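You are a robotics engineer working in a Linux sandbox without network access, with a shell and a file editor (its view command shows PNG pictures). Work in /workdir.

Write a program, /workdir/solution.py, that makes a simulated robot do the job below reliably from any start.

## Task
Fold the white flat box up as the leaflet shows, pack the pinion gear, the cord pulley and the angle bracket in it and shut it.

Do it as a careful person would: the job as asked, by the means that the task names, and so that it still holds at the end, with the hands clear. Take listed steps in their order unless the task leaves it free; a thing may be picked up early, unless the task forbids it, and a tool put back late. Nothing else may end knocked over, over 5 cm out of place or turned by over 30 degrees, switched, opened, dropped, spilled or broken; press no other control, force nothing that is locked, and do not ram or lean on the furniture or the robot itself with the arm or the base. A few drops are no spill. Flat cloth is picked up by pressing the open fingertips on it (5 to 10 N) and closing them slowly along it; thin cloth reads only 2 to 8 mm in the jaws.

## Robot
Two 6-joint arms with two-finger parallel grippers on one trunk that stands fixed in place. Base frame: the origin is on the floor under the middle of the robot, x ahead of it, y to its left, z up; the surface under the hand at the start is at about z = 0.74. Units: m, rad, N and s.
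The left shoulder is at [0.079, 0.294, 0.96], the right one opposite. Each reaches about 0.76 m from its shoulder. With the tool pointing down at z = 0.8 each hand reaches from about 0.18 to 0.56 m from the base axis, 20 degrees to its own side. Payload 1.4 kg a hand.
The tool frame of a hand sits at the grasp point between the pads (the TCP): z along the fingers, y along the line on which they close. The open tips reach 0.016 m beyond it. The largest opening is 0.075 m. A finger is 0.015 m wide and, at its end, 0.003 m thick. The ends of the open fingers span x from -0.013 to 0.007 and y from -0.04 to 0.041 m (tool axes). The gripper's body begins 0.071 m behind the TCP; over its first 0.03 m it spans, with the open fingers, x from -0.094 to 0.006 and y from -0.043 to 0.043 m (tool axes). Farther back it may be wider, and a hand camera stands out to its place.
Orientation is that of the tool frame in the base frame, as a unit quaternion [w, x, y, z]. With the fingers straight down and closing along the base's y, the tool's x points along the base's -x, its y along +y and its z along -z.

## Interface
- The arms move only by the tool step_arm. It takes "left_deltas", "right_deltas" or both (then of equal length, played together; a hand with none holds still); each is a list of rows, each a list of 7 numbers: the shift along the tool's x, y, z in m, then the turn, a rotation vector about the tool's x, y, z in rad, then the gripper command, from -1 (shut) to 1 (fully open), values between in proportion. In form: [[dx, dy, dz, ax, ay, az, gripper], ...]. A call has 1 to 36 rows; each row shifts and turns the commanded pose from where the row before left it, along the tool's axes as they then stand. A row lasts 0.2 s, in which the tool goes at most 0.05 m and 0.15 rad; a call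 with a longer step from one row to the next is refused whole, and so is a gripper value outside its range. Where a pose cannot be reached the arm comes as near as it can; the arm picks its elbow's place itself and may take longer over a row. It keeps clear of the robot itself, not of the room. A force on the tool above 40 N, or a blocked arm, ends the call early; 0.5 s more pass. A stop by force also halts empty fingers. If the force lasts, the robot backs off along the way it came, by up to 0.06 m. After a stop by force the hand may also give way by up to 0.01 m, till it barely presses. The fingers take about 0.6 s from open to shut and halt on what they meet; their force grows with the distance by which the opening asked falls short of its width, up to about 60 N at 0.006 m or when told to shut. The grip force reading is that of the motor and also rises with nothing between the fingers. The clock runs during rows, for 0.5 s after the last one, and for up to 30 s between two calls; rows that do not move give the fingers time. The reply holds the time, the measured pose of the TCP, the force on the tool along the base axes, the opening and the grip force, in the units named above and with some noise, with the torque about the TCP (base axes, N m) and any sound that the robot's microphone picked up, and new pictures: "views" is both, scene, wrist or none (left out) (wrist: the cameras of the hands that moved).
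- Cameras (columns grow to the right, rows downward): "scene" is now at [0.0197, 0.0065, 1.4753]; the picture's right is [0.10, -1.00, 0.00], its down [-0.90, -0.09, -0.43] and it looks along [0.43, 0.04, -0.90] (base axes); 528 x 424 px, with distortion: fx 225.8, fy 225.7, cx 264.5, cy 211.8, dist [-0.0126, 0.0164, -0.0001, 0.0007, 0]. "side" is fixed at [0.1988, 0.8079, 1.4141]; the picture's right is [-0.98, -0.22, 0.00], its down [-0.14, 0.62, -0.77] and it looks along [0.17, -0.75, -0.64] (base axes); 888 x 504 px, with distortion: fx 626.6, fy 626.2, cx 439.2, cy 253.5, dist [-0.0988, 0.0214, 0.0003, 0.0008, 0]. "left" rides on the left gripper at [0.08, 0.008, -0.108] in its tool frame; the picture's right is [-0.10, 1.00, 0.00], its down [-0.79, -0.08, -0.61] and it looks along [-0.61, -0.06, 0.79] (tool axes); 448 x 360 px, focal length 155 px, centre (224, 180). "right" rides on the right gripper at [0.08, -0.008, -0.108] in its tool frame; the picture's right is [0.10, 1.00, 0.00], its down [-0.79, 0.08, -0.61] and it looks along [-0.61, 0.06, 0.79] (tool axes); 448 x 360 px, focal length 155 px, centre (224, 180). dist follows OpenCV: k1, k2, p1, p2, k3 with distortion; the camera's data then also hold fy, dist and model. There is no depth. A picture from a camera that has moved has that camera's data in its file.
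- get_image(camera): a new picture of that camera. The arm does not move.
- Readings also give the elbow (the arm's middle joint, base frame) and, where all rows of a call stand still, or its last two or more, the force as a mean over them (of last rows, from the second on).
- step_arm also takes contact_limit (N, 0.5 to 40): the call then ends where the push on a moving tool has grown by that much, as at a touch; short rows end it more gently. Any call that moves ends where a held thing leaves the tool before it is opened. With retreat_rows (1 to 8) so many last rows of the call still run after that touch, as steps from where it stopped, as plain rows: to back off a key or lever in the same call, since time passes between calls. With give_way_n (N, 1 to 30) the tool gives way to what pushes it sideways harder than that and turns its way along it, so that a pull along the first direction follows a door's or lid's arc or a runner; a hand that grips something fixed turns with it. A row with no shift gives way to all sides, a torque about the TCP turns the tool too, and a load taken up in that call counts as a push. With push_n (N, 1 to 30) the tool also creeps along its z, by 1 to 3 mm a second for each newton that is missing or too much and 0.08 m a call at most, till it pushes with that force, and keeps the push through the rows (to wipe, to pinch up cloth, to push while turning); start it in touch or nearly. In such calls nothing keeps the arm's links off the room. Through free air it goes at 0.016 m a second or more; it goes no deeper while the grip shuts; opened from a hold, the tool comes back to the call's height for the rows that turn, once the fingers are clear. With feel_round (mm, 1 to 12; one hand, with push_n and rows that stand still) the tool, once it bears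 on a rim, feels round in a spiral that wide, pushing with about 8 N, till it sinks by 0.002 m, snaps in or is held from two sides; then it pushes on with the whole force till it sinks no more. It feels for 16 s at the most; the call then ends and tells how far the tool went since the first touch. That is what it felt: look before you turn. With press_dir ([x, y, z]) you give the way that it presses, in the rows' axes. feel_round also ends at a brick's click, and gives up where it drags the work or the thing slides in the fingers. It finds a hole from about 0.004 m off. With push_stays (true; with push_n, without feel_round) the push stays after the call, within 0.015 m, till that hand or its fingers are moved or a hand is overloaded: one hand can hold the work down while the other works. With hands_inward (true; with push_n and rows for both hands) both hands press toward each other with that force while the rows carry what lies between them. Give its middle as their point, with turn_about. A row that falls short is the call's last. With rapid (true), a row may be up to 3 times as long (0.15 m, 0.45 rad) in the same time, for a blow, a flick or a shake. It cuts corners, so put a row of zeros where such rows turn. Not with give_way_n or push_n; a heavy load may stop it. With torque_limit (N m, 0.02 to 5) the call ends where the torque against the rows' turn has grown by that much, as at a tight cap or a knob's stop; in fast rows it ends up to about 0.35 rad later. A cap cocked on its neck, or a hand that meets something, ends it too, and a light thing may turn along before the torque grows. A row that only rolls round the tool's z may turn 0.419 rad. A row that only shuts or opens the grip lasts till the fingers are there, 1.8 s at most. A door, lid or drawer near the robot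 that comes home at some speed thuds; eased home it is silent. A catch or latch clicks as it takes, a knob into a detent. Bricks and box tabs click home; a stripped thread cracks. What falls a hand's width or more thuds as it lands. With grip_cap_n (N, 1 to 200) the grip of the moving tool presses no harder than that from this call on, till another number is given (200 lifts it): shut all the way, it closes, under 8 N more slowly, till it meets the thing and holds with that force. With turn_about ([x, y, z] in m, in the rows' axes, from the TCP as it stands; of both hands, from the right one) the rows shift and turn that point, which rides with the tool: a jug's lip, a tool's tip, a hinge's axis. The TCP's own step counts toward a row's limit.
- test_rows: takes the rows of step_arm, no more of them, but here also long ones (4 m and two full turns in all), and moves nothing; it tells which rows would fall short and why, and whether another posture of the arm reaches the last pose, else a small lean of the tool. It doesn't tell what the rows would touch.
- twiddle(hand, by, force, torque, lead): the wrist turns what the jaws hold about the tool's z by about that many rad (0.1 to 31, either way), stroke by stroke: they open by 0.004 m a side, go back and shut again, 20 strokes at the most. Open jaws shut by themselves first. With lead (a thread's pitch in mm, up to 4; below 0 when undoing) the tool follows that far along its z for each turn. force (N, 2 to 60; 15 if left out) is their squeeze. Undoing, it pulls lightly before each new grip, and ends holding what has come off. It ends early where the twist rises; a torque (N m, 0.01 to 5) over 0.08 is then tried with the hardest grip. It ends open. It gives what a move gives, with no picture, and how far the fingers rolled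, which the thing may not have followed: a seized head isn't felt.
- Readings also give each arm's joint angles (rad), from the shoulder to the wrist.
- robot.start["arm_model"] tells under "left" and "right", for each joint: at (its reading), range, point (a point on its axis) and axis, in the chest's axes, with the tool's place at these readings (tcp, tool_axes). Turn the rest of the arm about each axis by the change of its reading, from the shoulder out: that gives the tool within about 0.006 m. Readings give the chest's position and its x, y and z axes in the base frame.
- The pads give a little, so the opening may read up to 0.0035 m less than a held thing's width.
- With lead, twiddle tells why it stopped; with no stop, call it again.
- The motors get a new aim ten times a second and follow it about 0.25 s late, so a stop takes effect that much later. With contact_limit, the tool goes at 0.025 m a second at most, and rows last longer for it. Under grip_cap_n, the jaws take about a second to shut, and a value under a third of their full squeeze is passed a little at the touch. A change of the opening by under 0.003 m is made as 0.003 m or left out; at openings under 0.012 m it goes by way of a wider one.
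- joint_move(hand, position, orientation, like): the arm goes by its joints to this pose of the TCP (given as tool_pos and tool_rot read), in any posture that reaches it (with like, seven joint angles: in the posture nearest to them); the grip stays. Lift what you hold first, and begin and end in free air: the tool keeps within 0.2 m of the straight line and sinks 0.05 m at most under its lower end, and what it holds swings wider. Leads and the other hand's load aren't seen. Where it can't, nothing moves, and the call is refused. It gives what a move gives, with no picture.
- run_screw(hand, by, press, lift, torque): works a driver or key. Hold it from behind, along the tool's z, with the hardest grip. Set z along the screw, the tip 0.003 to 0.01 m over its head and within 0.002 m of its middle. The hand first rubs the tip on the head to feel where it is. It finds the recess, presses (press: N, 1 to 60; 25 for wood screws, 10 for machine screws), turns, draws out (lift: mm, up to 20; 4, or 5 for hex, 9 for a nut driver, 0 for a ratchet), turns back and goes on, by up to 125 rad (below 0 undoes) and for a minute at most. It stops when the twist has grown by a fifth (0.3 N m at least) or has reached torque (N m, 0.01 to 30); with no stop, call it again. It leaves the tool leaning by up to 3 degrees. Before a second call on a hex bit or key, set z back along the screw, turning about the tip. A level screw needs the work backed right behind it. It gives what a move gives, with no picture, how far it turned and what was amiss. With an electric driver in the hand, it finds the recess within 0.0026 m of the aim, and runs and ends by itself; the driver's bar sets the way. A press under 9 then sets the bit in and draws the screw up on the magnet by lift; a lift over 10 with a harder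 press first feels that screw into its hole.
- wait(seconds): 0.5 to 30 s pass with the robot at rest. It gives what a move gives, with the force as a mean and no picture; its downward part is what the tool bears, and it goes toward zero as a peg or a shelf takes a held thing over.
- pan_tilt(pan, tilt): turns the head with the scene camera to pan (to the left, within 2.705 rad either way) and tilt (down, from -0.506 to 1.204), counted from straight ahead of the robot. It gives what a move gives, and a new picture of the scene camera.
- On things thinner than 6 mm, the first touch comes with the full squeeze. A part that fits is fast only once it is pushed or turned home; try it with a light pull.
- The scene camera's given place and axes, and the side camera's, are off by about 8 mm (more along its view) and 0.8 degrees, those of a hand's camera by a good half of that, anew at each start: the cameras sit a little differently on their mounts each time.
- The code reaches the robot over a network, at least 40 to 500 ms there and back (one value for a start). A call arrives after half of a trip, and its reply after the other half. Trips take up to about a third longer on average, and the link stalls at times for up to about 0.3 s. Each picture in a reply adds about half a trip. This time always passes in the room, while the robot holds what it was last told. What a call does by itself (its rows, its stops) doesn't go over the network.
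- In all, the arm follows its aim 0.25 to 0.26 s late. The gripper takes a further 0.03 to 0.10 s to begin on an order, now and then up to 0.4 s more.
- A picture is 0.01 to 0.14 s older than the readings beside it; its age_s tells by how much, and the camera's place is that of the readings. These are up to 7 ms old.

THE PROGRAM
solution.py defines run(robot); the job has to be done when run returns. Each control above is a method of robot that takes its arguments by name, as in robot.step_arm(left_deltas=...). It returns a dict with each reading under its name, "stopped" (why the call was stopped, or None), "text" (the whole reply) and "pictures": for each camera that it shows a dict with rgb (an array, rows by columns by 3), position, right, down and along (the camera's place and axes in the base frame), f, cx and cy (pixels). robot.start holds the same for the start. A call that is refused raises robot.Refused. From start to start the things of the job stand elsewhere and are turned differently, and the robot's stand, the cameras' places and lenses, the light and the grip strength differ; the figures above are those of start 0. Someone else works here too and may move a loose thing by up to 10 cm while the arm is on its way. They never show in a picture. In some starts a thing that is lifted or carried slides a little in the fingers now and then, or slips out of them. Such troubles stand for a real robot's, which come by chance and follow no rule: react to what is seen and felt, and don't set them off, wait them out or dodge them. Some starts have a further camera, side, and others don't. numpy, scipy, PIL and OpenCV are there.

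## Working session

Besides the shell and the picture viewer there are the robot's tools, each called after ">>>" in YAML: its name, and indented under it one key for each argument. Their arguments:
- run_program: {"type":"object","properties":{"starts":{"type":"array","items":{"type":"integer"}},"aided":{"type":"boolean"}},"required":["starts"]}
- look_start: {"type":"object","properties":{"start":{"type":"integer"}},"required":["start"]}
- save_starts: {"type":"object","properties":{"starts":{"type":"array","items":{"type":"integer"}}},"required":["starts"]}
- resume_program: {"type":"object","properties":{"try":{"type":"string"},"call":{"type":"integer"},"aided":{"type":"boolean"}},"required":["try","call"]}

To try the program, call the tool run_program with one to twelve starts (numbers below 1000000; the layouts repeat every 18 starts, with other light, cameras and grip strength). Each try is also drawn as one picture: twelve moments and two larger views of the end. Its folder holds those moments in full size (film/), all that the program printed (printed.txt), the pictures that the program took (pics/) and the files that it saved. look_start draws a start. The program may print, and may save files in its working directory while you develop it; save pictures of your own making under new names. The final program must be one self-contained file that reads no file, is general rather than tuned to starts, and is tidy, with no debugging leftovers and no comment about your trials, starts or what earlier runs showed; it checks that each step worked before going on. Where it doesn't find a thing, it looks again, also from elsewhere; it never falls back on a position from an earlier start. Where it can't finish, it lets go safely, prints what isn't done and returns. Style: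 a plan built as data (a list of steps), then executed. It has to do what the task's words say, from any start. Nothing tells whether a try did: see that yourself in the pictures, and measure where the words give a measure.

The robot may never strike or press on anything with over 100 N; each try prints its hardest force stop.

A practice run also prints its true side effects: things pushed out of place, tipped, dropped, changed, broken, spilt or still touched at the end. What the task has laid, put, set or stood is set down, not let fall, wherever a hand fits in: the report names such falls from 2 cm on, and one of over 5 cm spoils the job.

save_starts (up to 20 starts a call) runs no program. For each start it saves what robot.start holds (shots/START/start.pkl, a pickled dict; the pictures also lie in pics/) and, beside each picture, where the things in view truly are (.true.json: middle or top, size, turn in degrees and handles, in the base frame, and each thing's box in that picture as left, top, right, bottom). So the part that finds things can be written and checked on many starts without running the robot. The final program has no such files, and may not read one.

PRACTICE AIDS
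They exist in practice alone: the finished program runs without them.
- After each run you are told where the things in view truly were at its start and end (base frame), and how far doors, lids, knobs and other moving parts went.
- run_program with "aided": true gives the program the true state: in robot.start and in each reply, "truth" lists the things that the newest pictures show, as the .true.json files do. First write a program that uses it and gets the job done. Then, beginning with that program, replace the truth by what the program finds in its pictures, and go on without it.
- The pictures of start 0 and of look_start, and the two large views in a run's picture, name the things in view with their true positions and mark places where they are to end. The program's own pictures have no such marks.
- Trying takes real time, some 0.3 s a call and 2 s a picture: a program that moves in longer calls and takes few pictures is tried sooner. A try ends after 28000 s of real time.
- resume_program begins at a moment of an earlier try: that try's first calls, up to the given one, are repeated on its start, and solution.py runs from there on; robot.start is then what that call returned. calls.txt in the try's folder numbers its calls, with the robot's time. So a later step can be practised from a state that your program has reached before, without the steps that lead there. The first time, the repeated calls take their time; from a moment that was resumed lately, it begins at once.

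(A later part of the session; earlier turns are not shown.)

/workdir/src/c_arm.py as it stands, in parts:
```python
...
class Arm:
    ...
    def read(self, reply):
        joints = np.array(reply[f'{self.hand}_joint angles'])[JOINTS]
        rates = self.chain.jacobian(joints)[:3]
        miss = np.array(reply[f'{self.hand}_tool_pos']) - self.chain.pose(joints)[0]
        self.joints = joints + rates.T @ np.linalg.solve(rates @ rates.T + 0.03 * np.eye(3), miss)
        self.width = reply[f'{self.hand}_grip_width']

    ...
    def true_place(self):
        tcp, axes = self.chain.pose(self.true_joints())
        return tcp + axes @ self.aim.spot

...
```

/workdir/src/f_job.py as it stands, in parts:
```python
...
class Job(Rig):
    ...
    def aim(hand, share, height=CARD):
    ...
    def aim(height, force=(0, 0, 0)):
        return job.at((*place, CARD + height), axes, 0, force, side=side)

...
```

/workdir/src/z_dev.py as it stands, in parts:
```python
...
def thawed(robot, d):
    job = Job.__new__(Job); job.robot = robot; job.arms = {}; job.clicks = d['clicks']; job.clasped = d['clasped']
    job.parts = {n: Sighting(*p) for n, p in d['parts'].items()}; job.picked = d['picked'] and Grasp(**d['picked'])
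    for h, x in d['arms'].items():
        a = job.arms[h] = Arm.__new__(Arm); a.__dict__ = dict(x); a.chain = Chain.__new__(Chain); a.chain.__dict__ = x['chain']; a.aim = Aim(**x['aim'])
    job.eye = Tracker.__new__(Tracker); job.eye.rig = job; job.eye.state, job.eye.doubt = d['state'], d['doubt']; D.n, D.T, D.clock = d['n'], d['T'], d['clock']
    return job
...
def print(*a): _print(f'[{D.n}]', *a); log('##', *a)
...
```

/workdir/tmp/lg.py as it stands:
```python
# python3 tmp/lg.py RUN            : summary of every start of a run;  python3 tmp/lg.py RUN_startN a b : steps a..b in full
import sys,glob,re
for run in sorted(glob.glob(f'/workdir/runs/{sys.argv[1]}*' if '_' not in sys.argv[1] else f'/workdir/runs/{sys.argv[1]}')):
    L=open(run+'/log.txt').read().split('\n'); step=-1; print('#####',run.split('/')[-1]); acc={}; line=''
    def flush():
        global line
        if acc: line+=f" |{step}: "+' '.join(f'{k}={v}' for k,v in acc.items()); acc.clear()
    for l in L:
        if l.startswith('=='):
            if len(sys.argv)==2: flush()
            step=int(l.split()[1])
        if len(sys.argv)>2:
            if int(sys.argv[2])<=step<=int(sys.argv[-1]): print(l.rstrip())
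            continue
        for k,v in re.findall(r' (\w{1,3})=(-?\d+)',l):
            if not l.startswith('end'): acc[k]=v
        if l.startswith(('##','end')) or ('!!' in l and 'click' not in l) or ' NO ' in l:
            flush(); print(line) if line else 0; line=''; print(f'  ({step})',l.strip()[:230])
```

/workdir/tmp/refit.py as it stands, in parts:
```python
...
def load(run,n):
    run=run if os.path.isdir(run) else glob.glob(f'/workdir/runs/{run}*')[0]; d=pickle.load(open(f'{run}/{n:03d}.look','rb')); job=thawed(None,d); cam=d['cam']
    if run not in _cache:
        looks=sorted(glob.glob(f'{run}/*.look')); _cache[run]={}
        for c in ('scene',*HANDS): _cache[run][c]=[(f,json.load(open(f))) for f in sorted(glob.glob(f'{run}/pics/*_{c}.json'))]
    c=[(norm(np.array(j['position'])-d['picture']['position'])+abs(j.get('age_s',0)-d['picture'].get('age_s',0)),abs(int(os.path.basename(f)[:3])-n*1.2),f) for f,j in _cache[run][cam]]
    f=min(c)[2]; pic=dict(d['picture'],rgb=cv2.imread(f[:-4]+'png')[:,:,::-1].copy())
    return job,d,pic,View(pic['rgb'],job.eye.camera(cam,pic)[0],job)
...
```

```bash
cd /workdir; python3 tmp/lg.py 067_start10 11 14 | cut -c1-170 | head -82; python3 tmp/lg.py 067_start17 11 12 | cut -c1-170 | head -60
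```

```text
##### 067_start10
== 11 crease the front (call 174, 376 s)
175 take_side r[87 13 67]w31.8
176   see r ok 87/93 d[1 1 1] e[-1 9 2]
177 take_side r[87 14 22]w31.8
178 take_side r[88 13 19]F[0 1 -2]w2.1 box[352 -5]-91 rs=91
179 carry r[21 105 19]F[-1 0 -2]w2.1 box[372 -40]-2
180 carry r[87 16 66]F[0 0 0]w24.8 rs=88
181   see r ok 71/77 d[0 0 0] e[-2 10 2]
182 get_under_front r[-49 -156 10]w40.9
183 take_side l[-86 27 67]w31.1
184   see l ok 73/77 d[-1 -3 0] e[-3 7 2]
185 take_side l[-85 26 20]w31.1
186 take_side l[-88 25 18]F[0 -1 -2]w2.1 box[370 -41]-2 ls=91
187 get_under_front l[-85 28 34]F[0 0 3]w2.1 r[-49 -156 2]F[0 0 0]w40.9 box[372 -41]-2 t4 ls=88 bw=1
188 get_under_front r[-45 -125 4]F[0 2 -1]w40.9
189 get_under_front l[-80 24 84]F[-1 2 4]w25.2 box[374 -42]-2 t4 ls=84
190 hold l[8 -81 78]F[0 1 2]w0.0
191   see l ok 52/70 d[1 6 0] e[-4 14 2]
192 hold l[0 -76 2]F[1 0 -23]w0.0 box[373 -37]-2 iw=8 wt=10
      dz l 0.6
193   see l ok 48/49 d[0 0 -1] e[-3 9 2]
194 crease_front r[-47 -128 1]F[1 2 0]w22.0
195 sweep l[0 -76 3]F[1 -1 -23]w0.0 r[-48 -120 19]F[-1 4 3]w12.9 iw=14 wt=26 fw=3
196 sweep l[0 -77 3]F[1 -1 -23]w0.0 r[-48 -104 29]F[0 4 4]w12.9 iw=11 wt=73 fw=0
197 sweep l[0 -76 3]F[1 -1 -23]w0.0 r[-47 -92 32]F[0 5 -1]w11.5 iw=8 wt=99
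199 crease_front l[0 -76 3]F[0 0 -23]w0.0 r[-47 -108 20]F[0 1 -1]w2.1 iw=4 wt=62
200 crease_front l[9 -39 53]F[0 2 2]w0.0
201 pin_base l[-11 36 3]F[0 -1 -20]w0.0
      dz l 0.3
202 crease_front r[-48 -80 49]F[0 3 4]w2.1 iw=1 fw=48
203 crease_front r[-47 -96 79]F[0 0 1]w28.0 wt=57 fw=22
204   see r ok 69/74 d[2 -1 0] e[-1 8 1] fw~26/2(22) wt~50/4(57)
== 12 roll the front over the ears (call 204, 440 s)
205 roll_front r[-3 -133 37]w64.4
206   see r ok 87/89 d[0 1 0] e[0 9 1]
207 sweep l[-13 33 4]F[1 -2 -20]w0.0 r[-9 -78 29]F[0 4 2]w64.8 fw=60
208 sweep l[-13 33 4]F[0 -3 -20]w0.0 r[-9 -61 33]F[1 5 2]w64.8 lfe=94 fw=91
209 roll_front r[-8 -61 27]F[0 3 1]w37.4
210 roll_front l[-14 34 4]F[0 0 -21]w0.0 r[-7 -65 20]F[0 1 -2]w34.3 lfe=92 iw=6 wt=86 fw=86 ls=88
211 roll_front l[-14 34 4]F[0 0 -21]w0.0 r[-6 -68 19]F[-1 -1 -9]w31.8 lfe=90 iw=14 wt=99 ls=90 rs=90
212 roll_front l[-14 34 4]F[0 0 -21]w0.0 r[-5 -64 18]F[-1 0 -8]w29.0 iw=33
   !! 213 ['stopped in row 3 (right hand): the held thing left the tool; the commanded pose is now the measured one']
214 roll_front l[-14 34 3]F[0 -2 -23]w0.0 r[-5 -65 14]F[0 0 -5]w24.1 iw=52 fw=88
215 roll_front l[-14 34 3]F[0 -2 -23]w0.0 r[-4 -63 13]F[0 0 -3]w18.9 iw=70 wt=89 ls=89 rs=89
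216 roll_front l[-14 34 3]F[0 -2 -23]w0.0 r[-4 -63 14]F[0 -1 -3]w8.8 iw=110 wt=70 fw=90
217 roll_front l[-9 129 47]F[0 1 6]w0.0
218 pry r[-2 -59 30]F[-1 1 -8]w11.5 box[375 -34]-2 iw=108 wt=72
219 pry r[-2 -59 33]F[-2 2 -9]w15.7 iw=106 wt=74
220 pry r[-2 -60 36]F[-1 1 -11]w19.9
221 pry r[-6 -67 89]F[1 0 4]w25.2 box[374 -32]-3 iw=102 wt=77
222   see r ok 103/107 d[1 5 0] e[0 9 2] wt~82/7(77) iw~96/7(102)
== 13 press the tabs into their slots (call 222, 475 s)
223 seat_tabs r[0 -57 80]F[0 0 0]w0.0
224   see r ok 108/109 d[-1 1 0] e[-1 10 2] wt~82/7(77) iw~96/7(102)
   !! 225 ['heard: click, click']
225 seat_tabs r[-1 -58 90]F[0 0 4]w0.0 iw=90 wt=89
226   see r ok 109/110 d[0 -1 0] e[-1 9 2]
== 14 pack the pinion gear (call 227, 487 s)
228 pick l[-63 392 58]w61.2
      part gear [313 364 0] m0.97 [324 352 96]
230 pick l[-66 393 3]w61.2
232 carry_over l[-58 12 39]F[0 0 -4]w39.9 box[384 -70]9 gear[318 -18 787] lbe=129
233   see l NO 7/141 d[0 0 0] e[-11 47 -10] lbe~88/2(129)
234   see s NO 3/31 d[0 0 0] e[-11 47 -10] lbe~88/3(129)
## Could not pack the pinion gear: the box is not as it should be
235 let_go l[-62 388 51]F[0 0 -1]w39.9 gear[328 355 801] lbe=86
236 set_down l[-63 389 1]F[0 0 -9]w39.5 gear[326 356 751]
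237 set_down l[-59 388 69]F[0 0 0]w51.8
238 let_go l[-58 386 114]F[0 0 -1]w67.5 r[-71 -270 191]F[0 1 1]w16.1
240   see s ok 76/77 d[13 -38 12] e[2 10 2]
      part gear [317 363 0] m0.86 [326 356 98]
      part pulley [324 -360 0] m0.76 [314 -367 50]
      part bracket [480 -332 40] m0.83 [470 -345 -133]
      part gear [317 368 0] m0.94 [326 356 98]
      part bracket [473 -320 -154] m0.74 [470 -345 -133]
      part pulley [323 -360 0] m0.94 [314 -367 50]
244 pick l[19 433 52]w62.3
      part gear [317 367 0] m0.98 [326 356 98]
246 pick l[12 435 2]w62.3
248 carry_over l[-60 14 32]F[1 0 1]w39.2 box[385 -109]20 gear[329 -65 777] lbe=114
249   see l NO 8/149 d[0 0 0] e[1 49 -9] lbe~85/4(114)
##### 067_start17
== 11 crease the front (call 167, 370 s)
168 take_side r[83 14 65]w32.0
169   see r ok 87/89 d[1 -1 1] e[0 -5 -1]
170 take_side r[86 15 22]w32.0
171 take_side r[86 15 20]F[0 0 -3]w2.1 rs=91
172 carry r[17 101 21]F[-1 0 -3]w2.1 box[371 -28]0
173 carry r[84 12 64]F[0 1 0]w25.1 rs=85
174   see r ok 66/94 d[0 -2 0] e[-1 -4 0]
175 get_under_front r[-51 -156 12]w41.1 rfe=84
176 take_side l[-87 27 63]w32.1
177   see l ok 78/83 d[1 -3 0] e[1 -5 -1] rfe~89/1(84)
178 take_side l[-86 25 21]w32.1
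179 take_side l[-87 24 21]F[0 -1 -2]w2.0 ls=91
180 get_under_front l[-88 28 33]F[0 1 4]w2.0 r[-48 -156 3]F[1 -1 1]w41.1 box[368 -28]0 t4 bw=1 ls=89
181 get_under_front r[-46 -126 4]F[0 2 -1]w41.1
182 get_under_front l[-87 31 77]F[0 2 7]w25.0 box[369 -25]0 t3 ls=87
183 hold l[1 -76 71]F[0 1 3]w0.0
184   see l ok 45/52 d[0 11 -1] e[3 2 -2]
185 hold l[-5 -71 -1]F[1 1 -21]w0.0 box[367 -21]0 wt=8 iw=7
      dz l 4.0
186   see l ok 36/37 d[-1 0 0] e[3 -3 -2]
187 crease_front r[-43 -133 2]F[0 7 -3]w22.6
188 sweep l[-2 -73 4]F[1 0 -23]w0.0 r[-43 -125 21]F[-1 9 1]w12.6 wt=26 fw=3 iw=14
189 sweep l[-2 -73 5]F[1 -1 -23]w0.0 r[-42 -102 35]F[0 8 0]w12.6 wt=80 fw=1 iw=11
190 sweep l[-2 -73 4]F[1 -1 -23]w0.0 r[-42 -91 34]F[0 7 -3]w12.4 wt=99
192 crease_front l[-1 -72 5]F[1 0 -23]w0.0 r[-45 -111 21]F[-1 4 -4]w2.1 wt=64 iw=2
193 crease_front l[7 -37 57]F[-1 1 1]w0.0
194 pin_base l[-9 36 6]F[0 -1 -23]w0.0
      dz l -3.0
195 crease_front r[-45 -80 50]F[-1 3 1]w2.1 fw=48
196 crease_front r[-46 -95 80]F[0 -1 2]w28.1 wt=58 fw=22
197   see r ok 99/115 d[-1 -4 0] e[1 -8 -1] fw~24/3(22) wt~55/4(58)
== 12 roll the front over the ears (call 197, 435 s)
198 roll_front r[-3 -133 35]w64.1
199   see r ok 76/88 d[0 -1 0] e[1 -8 -1]
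200 sweep l[-7 39 5]F[0 -4 -23]w0.0 r[-10 -80 29]F[1 6 4]w64.5 fw=55
201 sweep l[-7 39 5]F[0 -4 -22]w0.0 r[-3 -60 35]F[0 6 -1]w64.3 rfe=92 fw=89
202 roll_front r[-4 -60 30]F[0 3 0]w36.9 wt=57
203 roll_front l[-6 39 5]F[0 -1 -23]w0.0 r[-5 -67 23]F[-1 2 -5]w33.9 rfe=88 wt=86 fw=78 iw=6
204 roll_front l[-6 39 5]F[0 -1 -23]w0.0 r[-4 -68 24]F[-1 1 -13]w31.6 rs=90 wt=96 iw=10 ls=90
205 roll_front l[-6 39 5]F[0 -1 -23]w0.0 r[-5 -67 31]F[-2 2 -17]w28.5 rfe=90 wt=94 iw=16
206 roll_front l[-6 39 5]F[0 -1 -23]w0.0 r[-5 -66 34]F[-1 2 -17]w27.2 wt=90 fw=80 iw=25 lfe=91
207 roll_front l[-6 39 5]F[0 -1 -23]w0.0 r[-3 -64 34]F[0 1 -13]w19.5 fw=84 iw=31
208 roll_front l[-6 39 5]F[0 -1 -23]w0.0 r[-3 -60 34]F[0 1 -11]w11.3 wt=99 fw=89 iw=40
209 roll_front l[-7 128 52]F[0 1 2]w0.0
210 pry r[-4 -58 42]F[-1 1 -15]w11.4 fw=90
211 pry r[-4 -57 44]F[-1 0 -15]w10.4 wt=97 iw=33
212 pry r[-3 -57 44]F[-1 0 -14]w13.2 fw=88 iw=39 lfe=89
213 pry r[0 -64 88]F[0 1 3]w26.9 box[368 -15]-1 rfe=88 wt=58 fw=52 iw=22
214   see r ok 93/105 d[0 6 0] e[1 -7 -1] wt~82/7(58) iw~96/7(22)
## Could not roll the front over the ears: the front wall stands at 56 degrees
215 let_go l[-13 148 84]F[1 2 5]w15.9 r[-1 -64 134]F[0 1 2]w42.9
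217   see s ok 89/91 d[-1 2 0] e[0 -5 -1] fw~57/2(52) wt~35/12(58) iw~96/40(22)
218 pin_base l[-12 37 4]F[1 -1 -20]w0.0 rs=85 ls=87
      dz l -1.5
219 roll_front r[-5 -130 54]w63.9
220   see r ok 75/92 d[1 6 0] e[1 1 -1] wt~26/11(58) iw~49/12(22)
221 sweep l[-12 31 4]F[0 -3 -21]w0.0 r[-2 -62 46]F[0 2 1]w64.0 fw=87
222 sweep l[-12 31 4]F[0 -4 -21]w0.0 r[0 -45 48]F[0 1 -2]w63.9 wt=70 fw=78
```

```bash
cd /workdir; cat > tmp/t1.py <<'E'
__name__='x'; exec(open('/workdir/tmp/refit.py').read())
np.set_printoptions(precision=2)
import glob
for f in sorted(glob.glob('/workdir/runs/067_start10/*.look'))[-9:]:
    n=int(f[-8:-5]); job=thawed(None,pickle.load(open(f,'rb'))); a=job.arms['left']
    print(n,'aim',a.aim.place*1e3,'true',a.true_place()*1e3,'w-j',np.degrees(a.wanted-a.joints),'s-w',np.degrees(a.sent-a.wanted),'fr',np.degrees(a.friction.T).ravel())
E
python3 tmp/t1.py
```

```text
206 aim [362.61   4.44 743.16] true [359.92   8.12 742.92] w-j [ 0.16  0.19 -0.09 -1.05 -0.19  0.53] s-w [-0.26  6.48  3.11  4.46 13.06 -3.52] fr [ 0.3   0.79  0.7   0.37  0.25  0.21  0.05  0.02 -0.63 -0.03  0.2  -0.24]
222 aim [363.81  94.43 793.16] true [364.04 101.81 787.19] w-j [-0.14  0.1  -0.21 -0.34 -2.79  0.3 ] s-w [-0.26 -0.77  0.06  0.34 -0.06 -0.45] fr [ 0.3   0.79  0.7   0.37  0.25  0.21  0.05  0.02 -0.63 -0.03  0.2  -0.24]
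224 aim [363.81  94.43 793.16] true [363.81 101.86 787.34] w-j [-0.12  0.14 -0.27 -0.34 -2.74  0.31] s-w [-0.26 -0.77  0.06  0.34 -0.06 -0.45] fr [ 0.3   0.79  0.7   0.37  0.25  0.21  0.05  0.02 -0.63 -0.03  0.2  -0.24]
226 aim [363.79  94.38 793.16] true [363.71 101.88 787.32] w-j [-0.12  0.14 -0.28 -0.35 -2.74  0.31] s-w [-0.26 -0.77  0.06  0.34 -0.06 -0.45] fr [ 0.3   0.79  0.7   0.37  0.25  0.21  0.05  0.02 -0.63 -0.03  0.2  -0.24]
233 aim [321.05  -8.23 791.  ] true [314.56 -10.48 778.85] w-j [-0.78 -2.99  1.97 -1.39  0.22 -0.01] s-w [ 0.45  2.64 -1.88  0.18 -2.11 -0.06] fr [ 0.36  1.21  0.46  0.44  0.11  0.24  0.09  1.42 -1.42 -0.26 -2.23 -0.3 ]
234 aim [321.05  -8.23 791.  ] true [314.56 -10.48 778.85] w-j [-0.78 -2.99  1.97 -1.39  0.22 -0.01] s-w [ 0.45  2.64 -1.88  0.18 -2.11 -0.06] fr [ 0.36  1.21  0.46  0.44  0.11  0.24  0.09  1.42 -1.42 -0.26 -2.23 -0.3 ]
240 aim [300. 290. 930.] true [305.71 278.08 932.69] w-j [-2.55 -0.26  1.08  0.25 -0.17 -1.66] s-w [ 0.45  0.21 -1.88  0.18 -2.11 -0.06] fr [ 0.36  1.21  0.46  0.44  0.11  0.24  0.09  1.42 -1.42 -0.26 -2.23 -0.3 ]
249 aim [332.06 -56.44 791.  ] true [324.37 -57.86 772.36] w-j [-0.67 -3.07  1.1  -0.15  0.4  -0.26] s-w [ 0.37  2.48 -1.62  0.18 -2.39 -0.05] fr [ 0.39  1.18  0.58  0.43  0.11  0.25 -0.02  1.3  -1.04 -0.25 -2.51 -0.3 ]
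250 aim [332.06 -56.44 791.  ] true [324.37 -57.86 772.36] w-j [-0.67 -3.07  1.1  -0.15  0.4  -0.26] s-w [ 0.37  2.48 -1.62  0.18 -2.39 -0.05] fr [ 0.39  1.18  0.58  0.43  0.11  0.25 -0.02  1.3  -1.04 -0.25 -2.51 -0.3 ]
```

```bash
cd /workdir; grep -h -A9 " up " runs/039_start5/printed.txt runs/042_start5/printed.txt runs/052_start5/printed.txt 2>/dev/null| cut -c1-170 | head -40; grep -n "def roll" -A26 dev/skills.py | cut -c1-260; python3 tmp/lg.py 067_start5 11 12 | cut -c1-150 | sed -n '12,75p'
```

```text
199 up l[ -1  28 156] F[ 0 -2 -2] w0.0 g41 r[  0 -61  18] F[ 0  0 -3] w8.6 g54 bw=91 l=15 lf=2 llw=0 rlw=0 box[372 -32 742] -1 t0
MARK up call 200 clock 439.0
   rest 47 3.5 1.2 True
206 pinched l[ 99 138  96] F[0 0 0] w2.2 g54 r[ -1 -64  18] F[ 0  0 -3] w8.6 g54 bw=48 l=2 lf=1 llw=0? rlw=14 box[361 -85 742] 25 t0
to 13
209 turned l[ 65 138  99] F[-2  0  4] w2.2 g54 r[ -1 -65  19] F[ 0  0 -3] w8.6 g54 bw=48 l=3 lf=-10 llw=0? rlw=155 box[361 -87 742] 26 t0
211 rest l[ 75 140 158] F[1 1 2] w24.1 g0 r[ -2 -66  19] F[ 0  0 -3] w8.6 g54 bw=47 l=4 lf=-1 llw=0? rlw=92 box[361 -88 742] 26 t0
   rest 47 3.6 2.0 True
217 pinched l[-101  137   96] F[ 2 -2 -3] w2.2 g54 r[ -3 -66  18] F[0 0 0] w8.6 g54 bw=52 l=-1 lf=-1 llw=14 rlw=92? box[470 -85 742] 11 t0
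to 13
220 turned l[-62 134  97] F[0 0 1] w2.2 g54 r[ -3 -66  18] F[0 0 0] w8.6 g54 bw=47 l=2 lf=-10 llw=153 rlw=92? box[470 -84 742] 11 t1
159:    def roll_front(s):
160-        h,o='right','left'; N=('front wall','wall top','inner wall','left front ear','left side'); B=s.frame()[1]; a0=s.T[N[0]]['now']
161-        n=lambda a:np.array([0,sin(a),cos(a)])
162-        def near(a,f,g=.064,back=0,lean=50,r=32):
163-            out=1.5+8*np.tan(np.radians(max(0,40-a)))
164-            return s.raw(np.array([-5,-62.5-r*cos(a),1.4+r*sin(a)])-out*n(a)+back*np.array([0,-sin(50),cos(50)]),hand(-90,lean),-FI,g,f*n(a))
165-        far=lambda v,z,lean,g,fv,fz:s.raw((-5,v,z),hand(-90,lean),FI,g*1e-3,(0,fv,fz))
166-        s.move(**{h:[s.rise(h,.1),near(a0-10,0,back=50).but(free=True)]})
167-        held=s.arm[o].aim; lean=lambda f:held.but(force=held.force+B@[0,-f,0]); k=1
168-        for part in (((a0-10,0),(a0+5,1.5),(45,4.2),(58,5.5)),((74,6.3),(85,6.5))):
169-            way=[near(a,k*f,r=min(32,39-a/8)) for a,f in part]; s.move(touch=True,v=.012,**{h:way,o:[lean(.4*f*sin(a)) for a,f in part]}); s.pic(o,o[0]); s.rep2(f'up{part[-1][0]} k{k:.2f}',*N)
170-            k*=1+np.clip(150*(way[-1].p-s.arm[h].point())@B@n(part[-1][0])/part[-1][1],-.2,.2)
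171-        step=lambda z,tilt,g,fv,fz:s.raw((-5,-63.5,z),hand(-90,tilt),-FI,g*1e-3,(0,fv,fz))
172-        if not s.move(touch=True,v=.012,**{h:[step(27,55,50,6.2*k,0),step(27,55,37,5.5*k,0)]}): raise Trouble('cut')
173-        s.rep2('narrow',*N)
174-        for x in ((28,38,34,1.5,-7),(28,25,31,-1.5,-12),(26,8,29,-1,-11),(22,0,26,0,-9),(20,0,17,0,-6),(20,0,6,0,-5)):
175-            s.insist(v=.012,hold=2,**{h:step(*x),o:held.but(free=False)}); s.pic(o,o[0]); s.rep2(f'roll{x}',*N)
176-        s.mark('pinched'); s.lock_front()
177-    def lock_front(s):
178-        h,o='right','left'; N=('front wall','wall top','inner wall','left front ear','left side'); B=s.frame()[1]; u,v,z=s.where(h); L=40.4-z; held=s.arm[o].aim
179-        pry=lambda t,g:s.raw((u,v,40.4),hand(-90,-t),grip=g,force=(0,0,-12),off=TIP+[0,-FI*g/2,-L*1e-3])
180-        s.insist(**{o:[held.but(force=(0,0,0)),held.moved(B@[0,.03,.05],force=(0,0,0)),held.moved(B@[0,.09,.05],force=(0,0,0))]})
181-        for t in (8,16,24):
182-            g=(7.5+L*sin(t))/cos(t); s.insist(hold=2,**{h:pry(t,g*1e-3)}); s.pic(o,o[0]); s.rep2(f'pry{t} {g:.1f}',*N)
183-        s.mark('pried'); a=pry(24,g*1e-3+.012); b=pry(5,.026).but(force=(0,0,0)).moved(B@[0,-.004,0])
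184-        s.move(touch=True,**{h:[a,None,b,b.moved(.05*UP)]}); s.pic(h,h[0]); s.rep2('free',*N)
185-    def seat(s):
--
200:    def roll(s,g,z=19,N=0,tilt=0,box=None,h='left'):
201-        """the jaws round the rolled front"""
202-        return s.tipped(s.at(h,(58,-59.3,z),hand(90,0,-42),0,g,(0,0,-N),box=box),(-64,0),tilt,box)
203-    def clasp(s,h='left'):
204-        s.move(**{h:[s.rise(h,.09),s.roll(.032,62,h=h).but(free=True),s.roll(.032,h=h)]}); s.move(touch=True,hold=2,**{h:[s.roll(.018,h=h),s.roll(0,h=h),s.roll(0,N=3,h=h)]})
205-    def unclasp(s,h='left',home=True): s.move(touch=True,**{h:[s.roll(0,h=h),s.roll(.028,h=h),None,s.roll(.028,70,h=h)]+[s.home(h)]*home})
206-    def spade(s,h,e,f=0,out=0,down=0):
207-        t=np.clip((e-10)/70,0,1); be=95-35*t; Q,p=panel('lid',s.lid(e)); R=Q@Ry(-30+15*t)@axes((-sin(be),-cos(be),0),(-cos(be),sin(be),0))
208-        return s.at(h,Q@[109+out,152+30*t,-down]+p,R,grip=.044,force=f*Q[:,2],off=TIP+[0,-.022,-.017])
209-    def raise_back(s):
210-        h,o='right','left'; N=('back wall','lid','right lid wing'); s.raised=False; spade=lambda *a:s.spade(h,*a)
211-        s.clasp(); low=lambda out:spade(0,0,out,-15)
212-        s.move(touch=True,w=.06,**{o:s.roll(0,N=2,tilt=11),h:s.over(h,low(40),.06)}); s.pic(h,'r'); s.rep2('tilted',*N)
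213-        if s.T['white flat box']['tilt']<5: raise Trouble('tilt')
214-        s.move(touch=True,**{h:low(0)}); s.move(touch=True,**{o:s.roll(0,N=8,tilt=-2),h:spade(22,1.5)}); s.pic(h,'r'); s.rep2('level',*N)
215-        s.move(touch=True,hold=3,**{h:[spade(e,2) for e in (40,60,80,95,112)]}); s.note(s.rb.wait(seconds=8)); s.pic(h,'r'); s.rep2(f'up',*N)
216-        s.raised=True; s.mark('up'); s.fold_wing(h,100,25)
217-    def wing(s,h,e,w,g=0,back=0):
218-        R=axes((-sin(56),-cos(56),0),(-cos(56),sin(56),0)); return s.on(h,'right lid wing',s.lid(e,right_lid_wing=w),np.array([94,182,0])-back*R[:,2],R,0,g)
219-    def fold_wing(s,h,e,w):
220-        N=('back wall','lid',h+' lid wing')
221-        s.move(touch=True,hold=2,**{h:[s.wing(h,e,w,.03),s.wing(h,e,w,.012),s.wing(h,e,w),None]}); s.rep2('wing pinched',*N)
222-        s.move(touch=True,w=.12,hold=3,**{h:[s.wing(h,a,b) for a,b in (((e+70)/2,55),(70,85),(61,112))]}); s.pic('scene','c'); s.rep2('wing turned',*N)
223-        s.move(touch=True,w=.12,**{h:[s.wing(h,62,85),s.wing(h,62,62),s.wing(h,62,62,.03),None,s.wing(h,62,62,.03,45)]}); s.pic(h,h[0]); s.rep2('wing rest',*N); s.sync()
224-    def rest(s):
225-        s.pic('scene','c'); s.sync(); O,B=s.frame(); l=s.T['lid']['now']; p=B.T@(s.T['lid']['centre']-O)*1e3
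226-        def off(b): Q,t=panel('lid',{'back wall':b,'lid':l}); return np.linalg.norm(Q@[0,158,0]+t-p)
163   see l ok 69/71 d[0 -3 0] e[-4 -6 -1]
164 take_side l[-85 25 22]w31.0
165 take_side l[-87 26 20]F[0 -1 -3]w2.2 ls=91
166 get_under_front l[-88 30 30]F[0 0 2]w2.2 r[-50 -156 4]F[1 0 0]w41.0 box[371 -26]0 t3
167 get_under_front r[-48 -126 4]F[0 2 -1]w41.0
168 get_under_front l[-87 31 77]F[0 1 5]w24.8 box[372 -23]0 t3 ls=86
169 hold l[2 -79 75]F[0 0 1]w0.0
170   see l ok 40/42 d[-2 12 0] e[-3 2 -1]
171 hold l[-3 -75 3]F[1 0 -23]w0.0 box[371 -20]0 iw=6 wt=8
      dz l 0.2
172   see l ok 32/32 d[1 0 -1] e[-1 -2 -1]
173 crease_front r[-45 -133 2]F[0 7 -4]w22.3
174 sweep l[-2 -75 4]F[1 -1 -23]w0.0 r[-45 -122 22]F[-1 6 0]w12.6 iw=14 wt=35
175 sweep l[-2 -75 4]F[1 -1 -24]w0.0 r[-45 -104 31]F[0 6 -1]w12.2 iw=11 wt=80
176 sweep l[-2 -75 3]F[1 -1 -24]w0.0 r[-45 -95 31]F[0 7 -5]w13.0 iw=9 wt=97
   !! 178 ['stopped in row 4 (right hand): the held thing left the tool; the commanded pose is now the measured one']
   !! 179 ['stopped in row 15 (left hand): the arm was blocked; the commanded pose is now the measured one']
## Could not crease the front: an arm was stopped: stopped in row 15 (left hand): the arm was blocked; the commanded pose is now the measured one
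180 let_go l[-11 -41 28]F[1 2 5]w15.8 r[-51 -123 66]F[1 -1 3]w18.4 box[372 -3]-1 rs=80 iw=1 wt=56
182   see s ok 78/80 d[1 14 -1] e[-1 -5 -1] fw~1/6(0) wt~56/24(56) iw~1/26(1)
183 get_under_front r[-51 -159 11]w42.5
184 take_side l[-91 30 58]w32.0
185   see l ok 73/77 d[-2 0 0] e[-3 -5 -2] wt~53/18(56) iw~3/21(1)
186 take_side l[-89 24 22]w32.0
187 take_side l[-88 27 19]F[0 -1 -2]w2.2 box[369 -5]-3 ls=91
188 get_under_front l[-88 31 28]F[0 0 4]w2.2 r[-48 -157 4]F[0 1 0]w42.5 box[369 -1]-3 t3
189 get_under_front r[-47 -129 3]F[0 4 -3]w42.1 box[368 3]-2 t3 wt=67 fw=2
190 get_under_front l[-86 33 76]F[0 1 5]w24.8 box[370 12]-2 t2 ls=86 wt=59
191 hold l[5 -72 75]F[0 -3 -2]w0.0
192   see l ok 65/65 d[1 18 0] e[-1 -3 -1] wt~47/17(59) iw~8/19(1)
193 hold l[2 -61 2]F[0 -5 -30]w0.0 box[370 15]-2
      dz l 1.1
194   see l NO 18/34 d[0 0 0] e[-1 -6 -1] wt~12/6(59) iw~7/6(2)
195   see s ok 25/36 d[-1 1 -1] e[-1 -5 -1] wt~12/6(59) iw~7/6(2)
196 crease_front r[-47 -128 4]F[0 4 -4]w21.6 fw=0
197 sweep l[4 -63 3]F[0 -6 -30]w0.0 r[-44 -110 38]F[0 2 0]w11.9 wt=72 fw=2
198 sweep l[3 -63 3]F[0 -6 -29]w0.0 r[-44 -94 41]F[0 3 -1]w11.9 iw=5 wt=92 fw=3
199 sweep l[4 -63 4]F[0 -6 -30]w0.0 r[-43 -86 36]F[0 4 -4]w11.9 wt=104
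201 crease_front l[4 -63 4]F[0 -5 -30]w0.0 r[-48 -108 21]F[0 0 -1]w2.2 iw=2 wt=64 fw=0
202 crease_front l[2 -31 49]F[-1 -1 1]w0.0
203 pin_base l[-8 50 4]F[0 -5 -29]w0.0
      dz l -1.3
204 crease_front r[-47 -86 51]F[0 5 5]w2.2 box[371 15]-2 t6 wt=85 fw=20 bw=6
205 crease_front r[-48 -97 76]F[0 -1 6]w28.1 box[371 15]-2 wt=61 fw=6 bw=0
206   see r ok 58/61 d[0 -1 0] e[-2 -6 -2] fw~10/3(6) wt~55/4(61)
== 12 roll the front over the ears (call 206, 447 s)
207 roll_front r[-4 -134 32]w64.1
208   see r ok 62/67 d[0 1 0] e[-2 -4 -2] wt~56/4(61)
209 sweep l[-10 48 3]F[0 -7 -27]w0.0 r[-6 -86 30]F[0 9 0]w64.4 fw=50
210 sweep l[-10 48 3]F[0 -9 -27]w0.0 r[-6 -60 41]F[1 7 -2]w64.4 rfe=102 wt=58 fw=92 lfe=105
211 roll_front r[-5 -59 41]F[1 7 -4]w36.7 lfe=118
212 roll_front l[-10 48 4]F[-1 -6 -28]w0.0 r[-6 -59 40]F[0 5 -15]w32.8 lfe=111
213 roll_front l[-9 48 4]F[-1 -6 -28]w0.0 r[-5 -64 40]F[0 3 -23]w32.8 rfe=90 wt=72 fw=81 lfe=89
214 roll_front l[-9 48 4]F[-1 -6 -28]w0.0 r[-4 -66 40]F[-1 1 -21]w29.5 rfe=88 rs=87 iw=6 wt=88
215 roll_front l[-9 48 4]F[-1 -6 -28]w0.0 r[-4 -65 40]F[0 1 -18]w26.6 rs=89 ls=89 wt=95
216 roll_front l[-10 48 4]F[-1 -6 -28]w0.0 r[-4 -64 40]F[1 1 -14]w16.9 iw=3 fw=84
217 roll_front l[-10 48 4]F[-1 -6 -28]w0.0 r[-3 -61 40]F[1 1 -13]w6.5 rfe=91 iw=2 wt=92 fw=89 lfe=91
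218 roll_front l[-14 127 57]F[-1 -2 -3]w0.0
219 pry r[-4 -61 40]F[0 0 -12]w7.9 iw=4 wt=98
220 pry r[-4 -60 42]F[0 0 -11]w7.9
221 pry r[-4 -59 43]F[0 0 -11]w7.9 iw=5
222 pry r[-5 -67 87]F[0 0 5]w24.8 box[371 48]-2 rfe=89 ls=86 iw=1 wt=61 fw=52 lfe=89
223   see r ok 85/99 d[-3 26 0] e[-5 -12 -1] fw~62/1(52) wt~82/7(61) iw~96/7(1)
## Could not roll the front over the ears: the front wall stands at 62 degrees
```

```bash
cd /workdir; wc -l src/*; cat build.sh
```

```text
   134 src/a_geo.py
   128 src/b_box.py
   380 src/c_arm.py
   379 src/d_eye.py
    79 src/e_parts.py
   230 src/f_job.py
   197 src/g_parts.py
   247 src/h_tray.py
   209 src/i_lid.py
    82 src/j_plan.py
    95 src/z_dev.py
  2160 total
# sh build.sh            -> final program;  sh build.sh dev ['python lines'] -> with the add-on
cd /workdir; cat src/[a-j]_*.py > solution.py
if [ "$1" = dev ]; then cat src/z_dev.py >> solution.py; echo "$2" >> solution.py; fi
```

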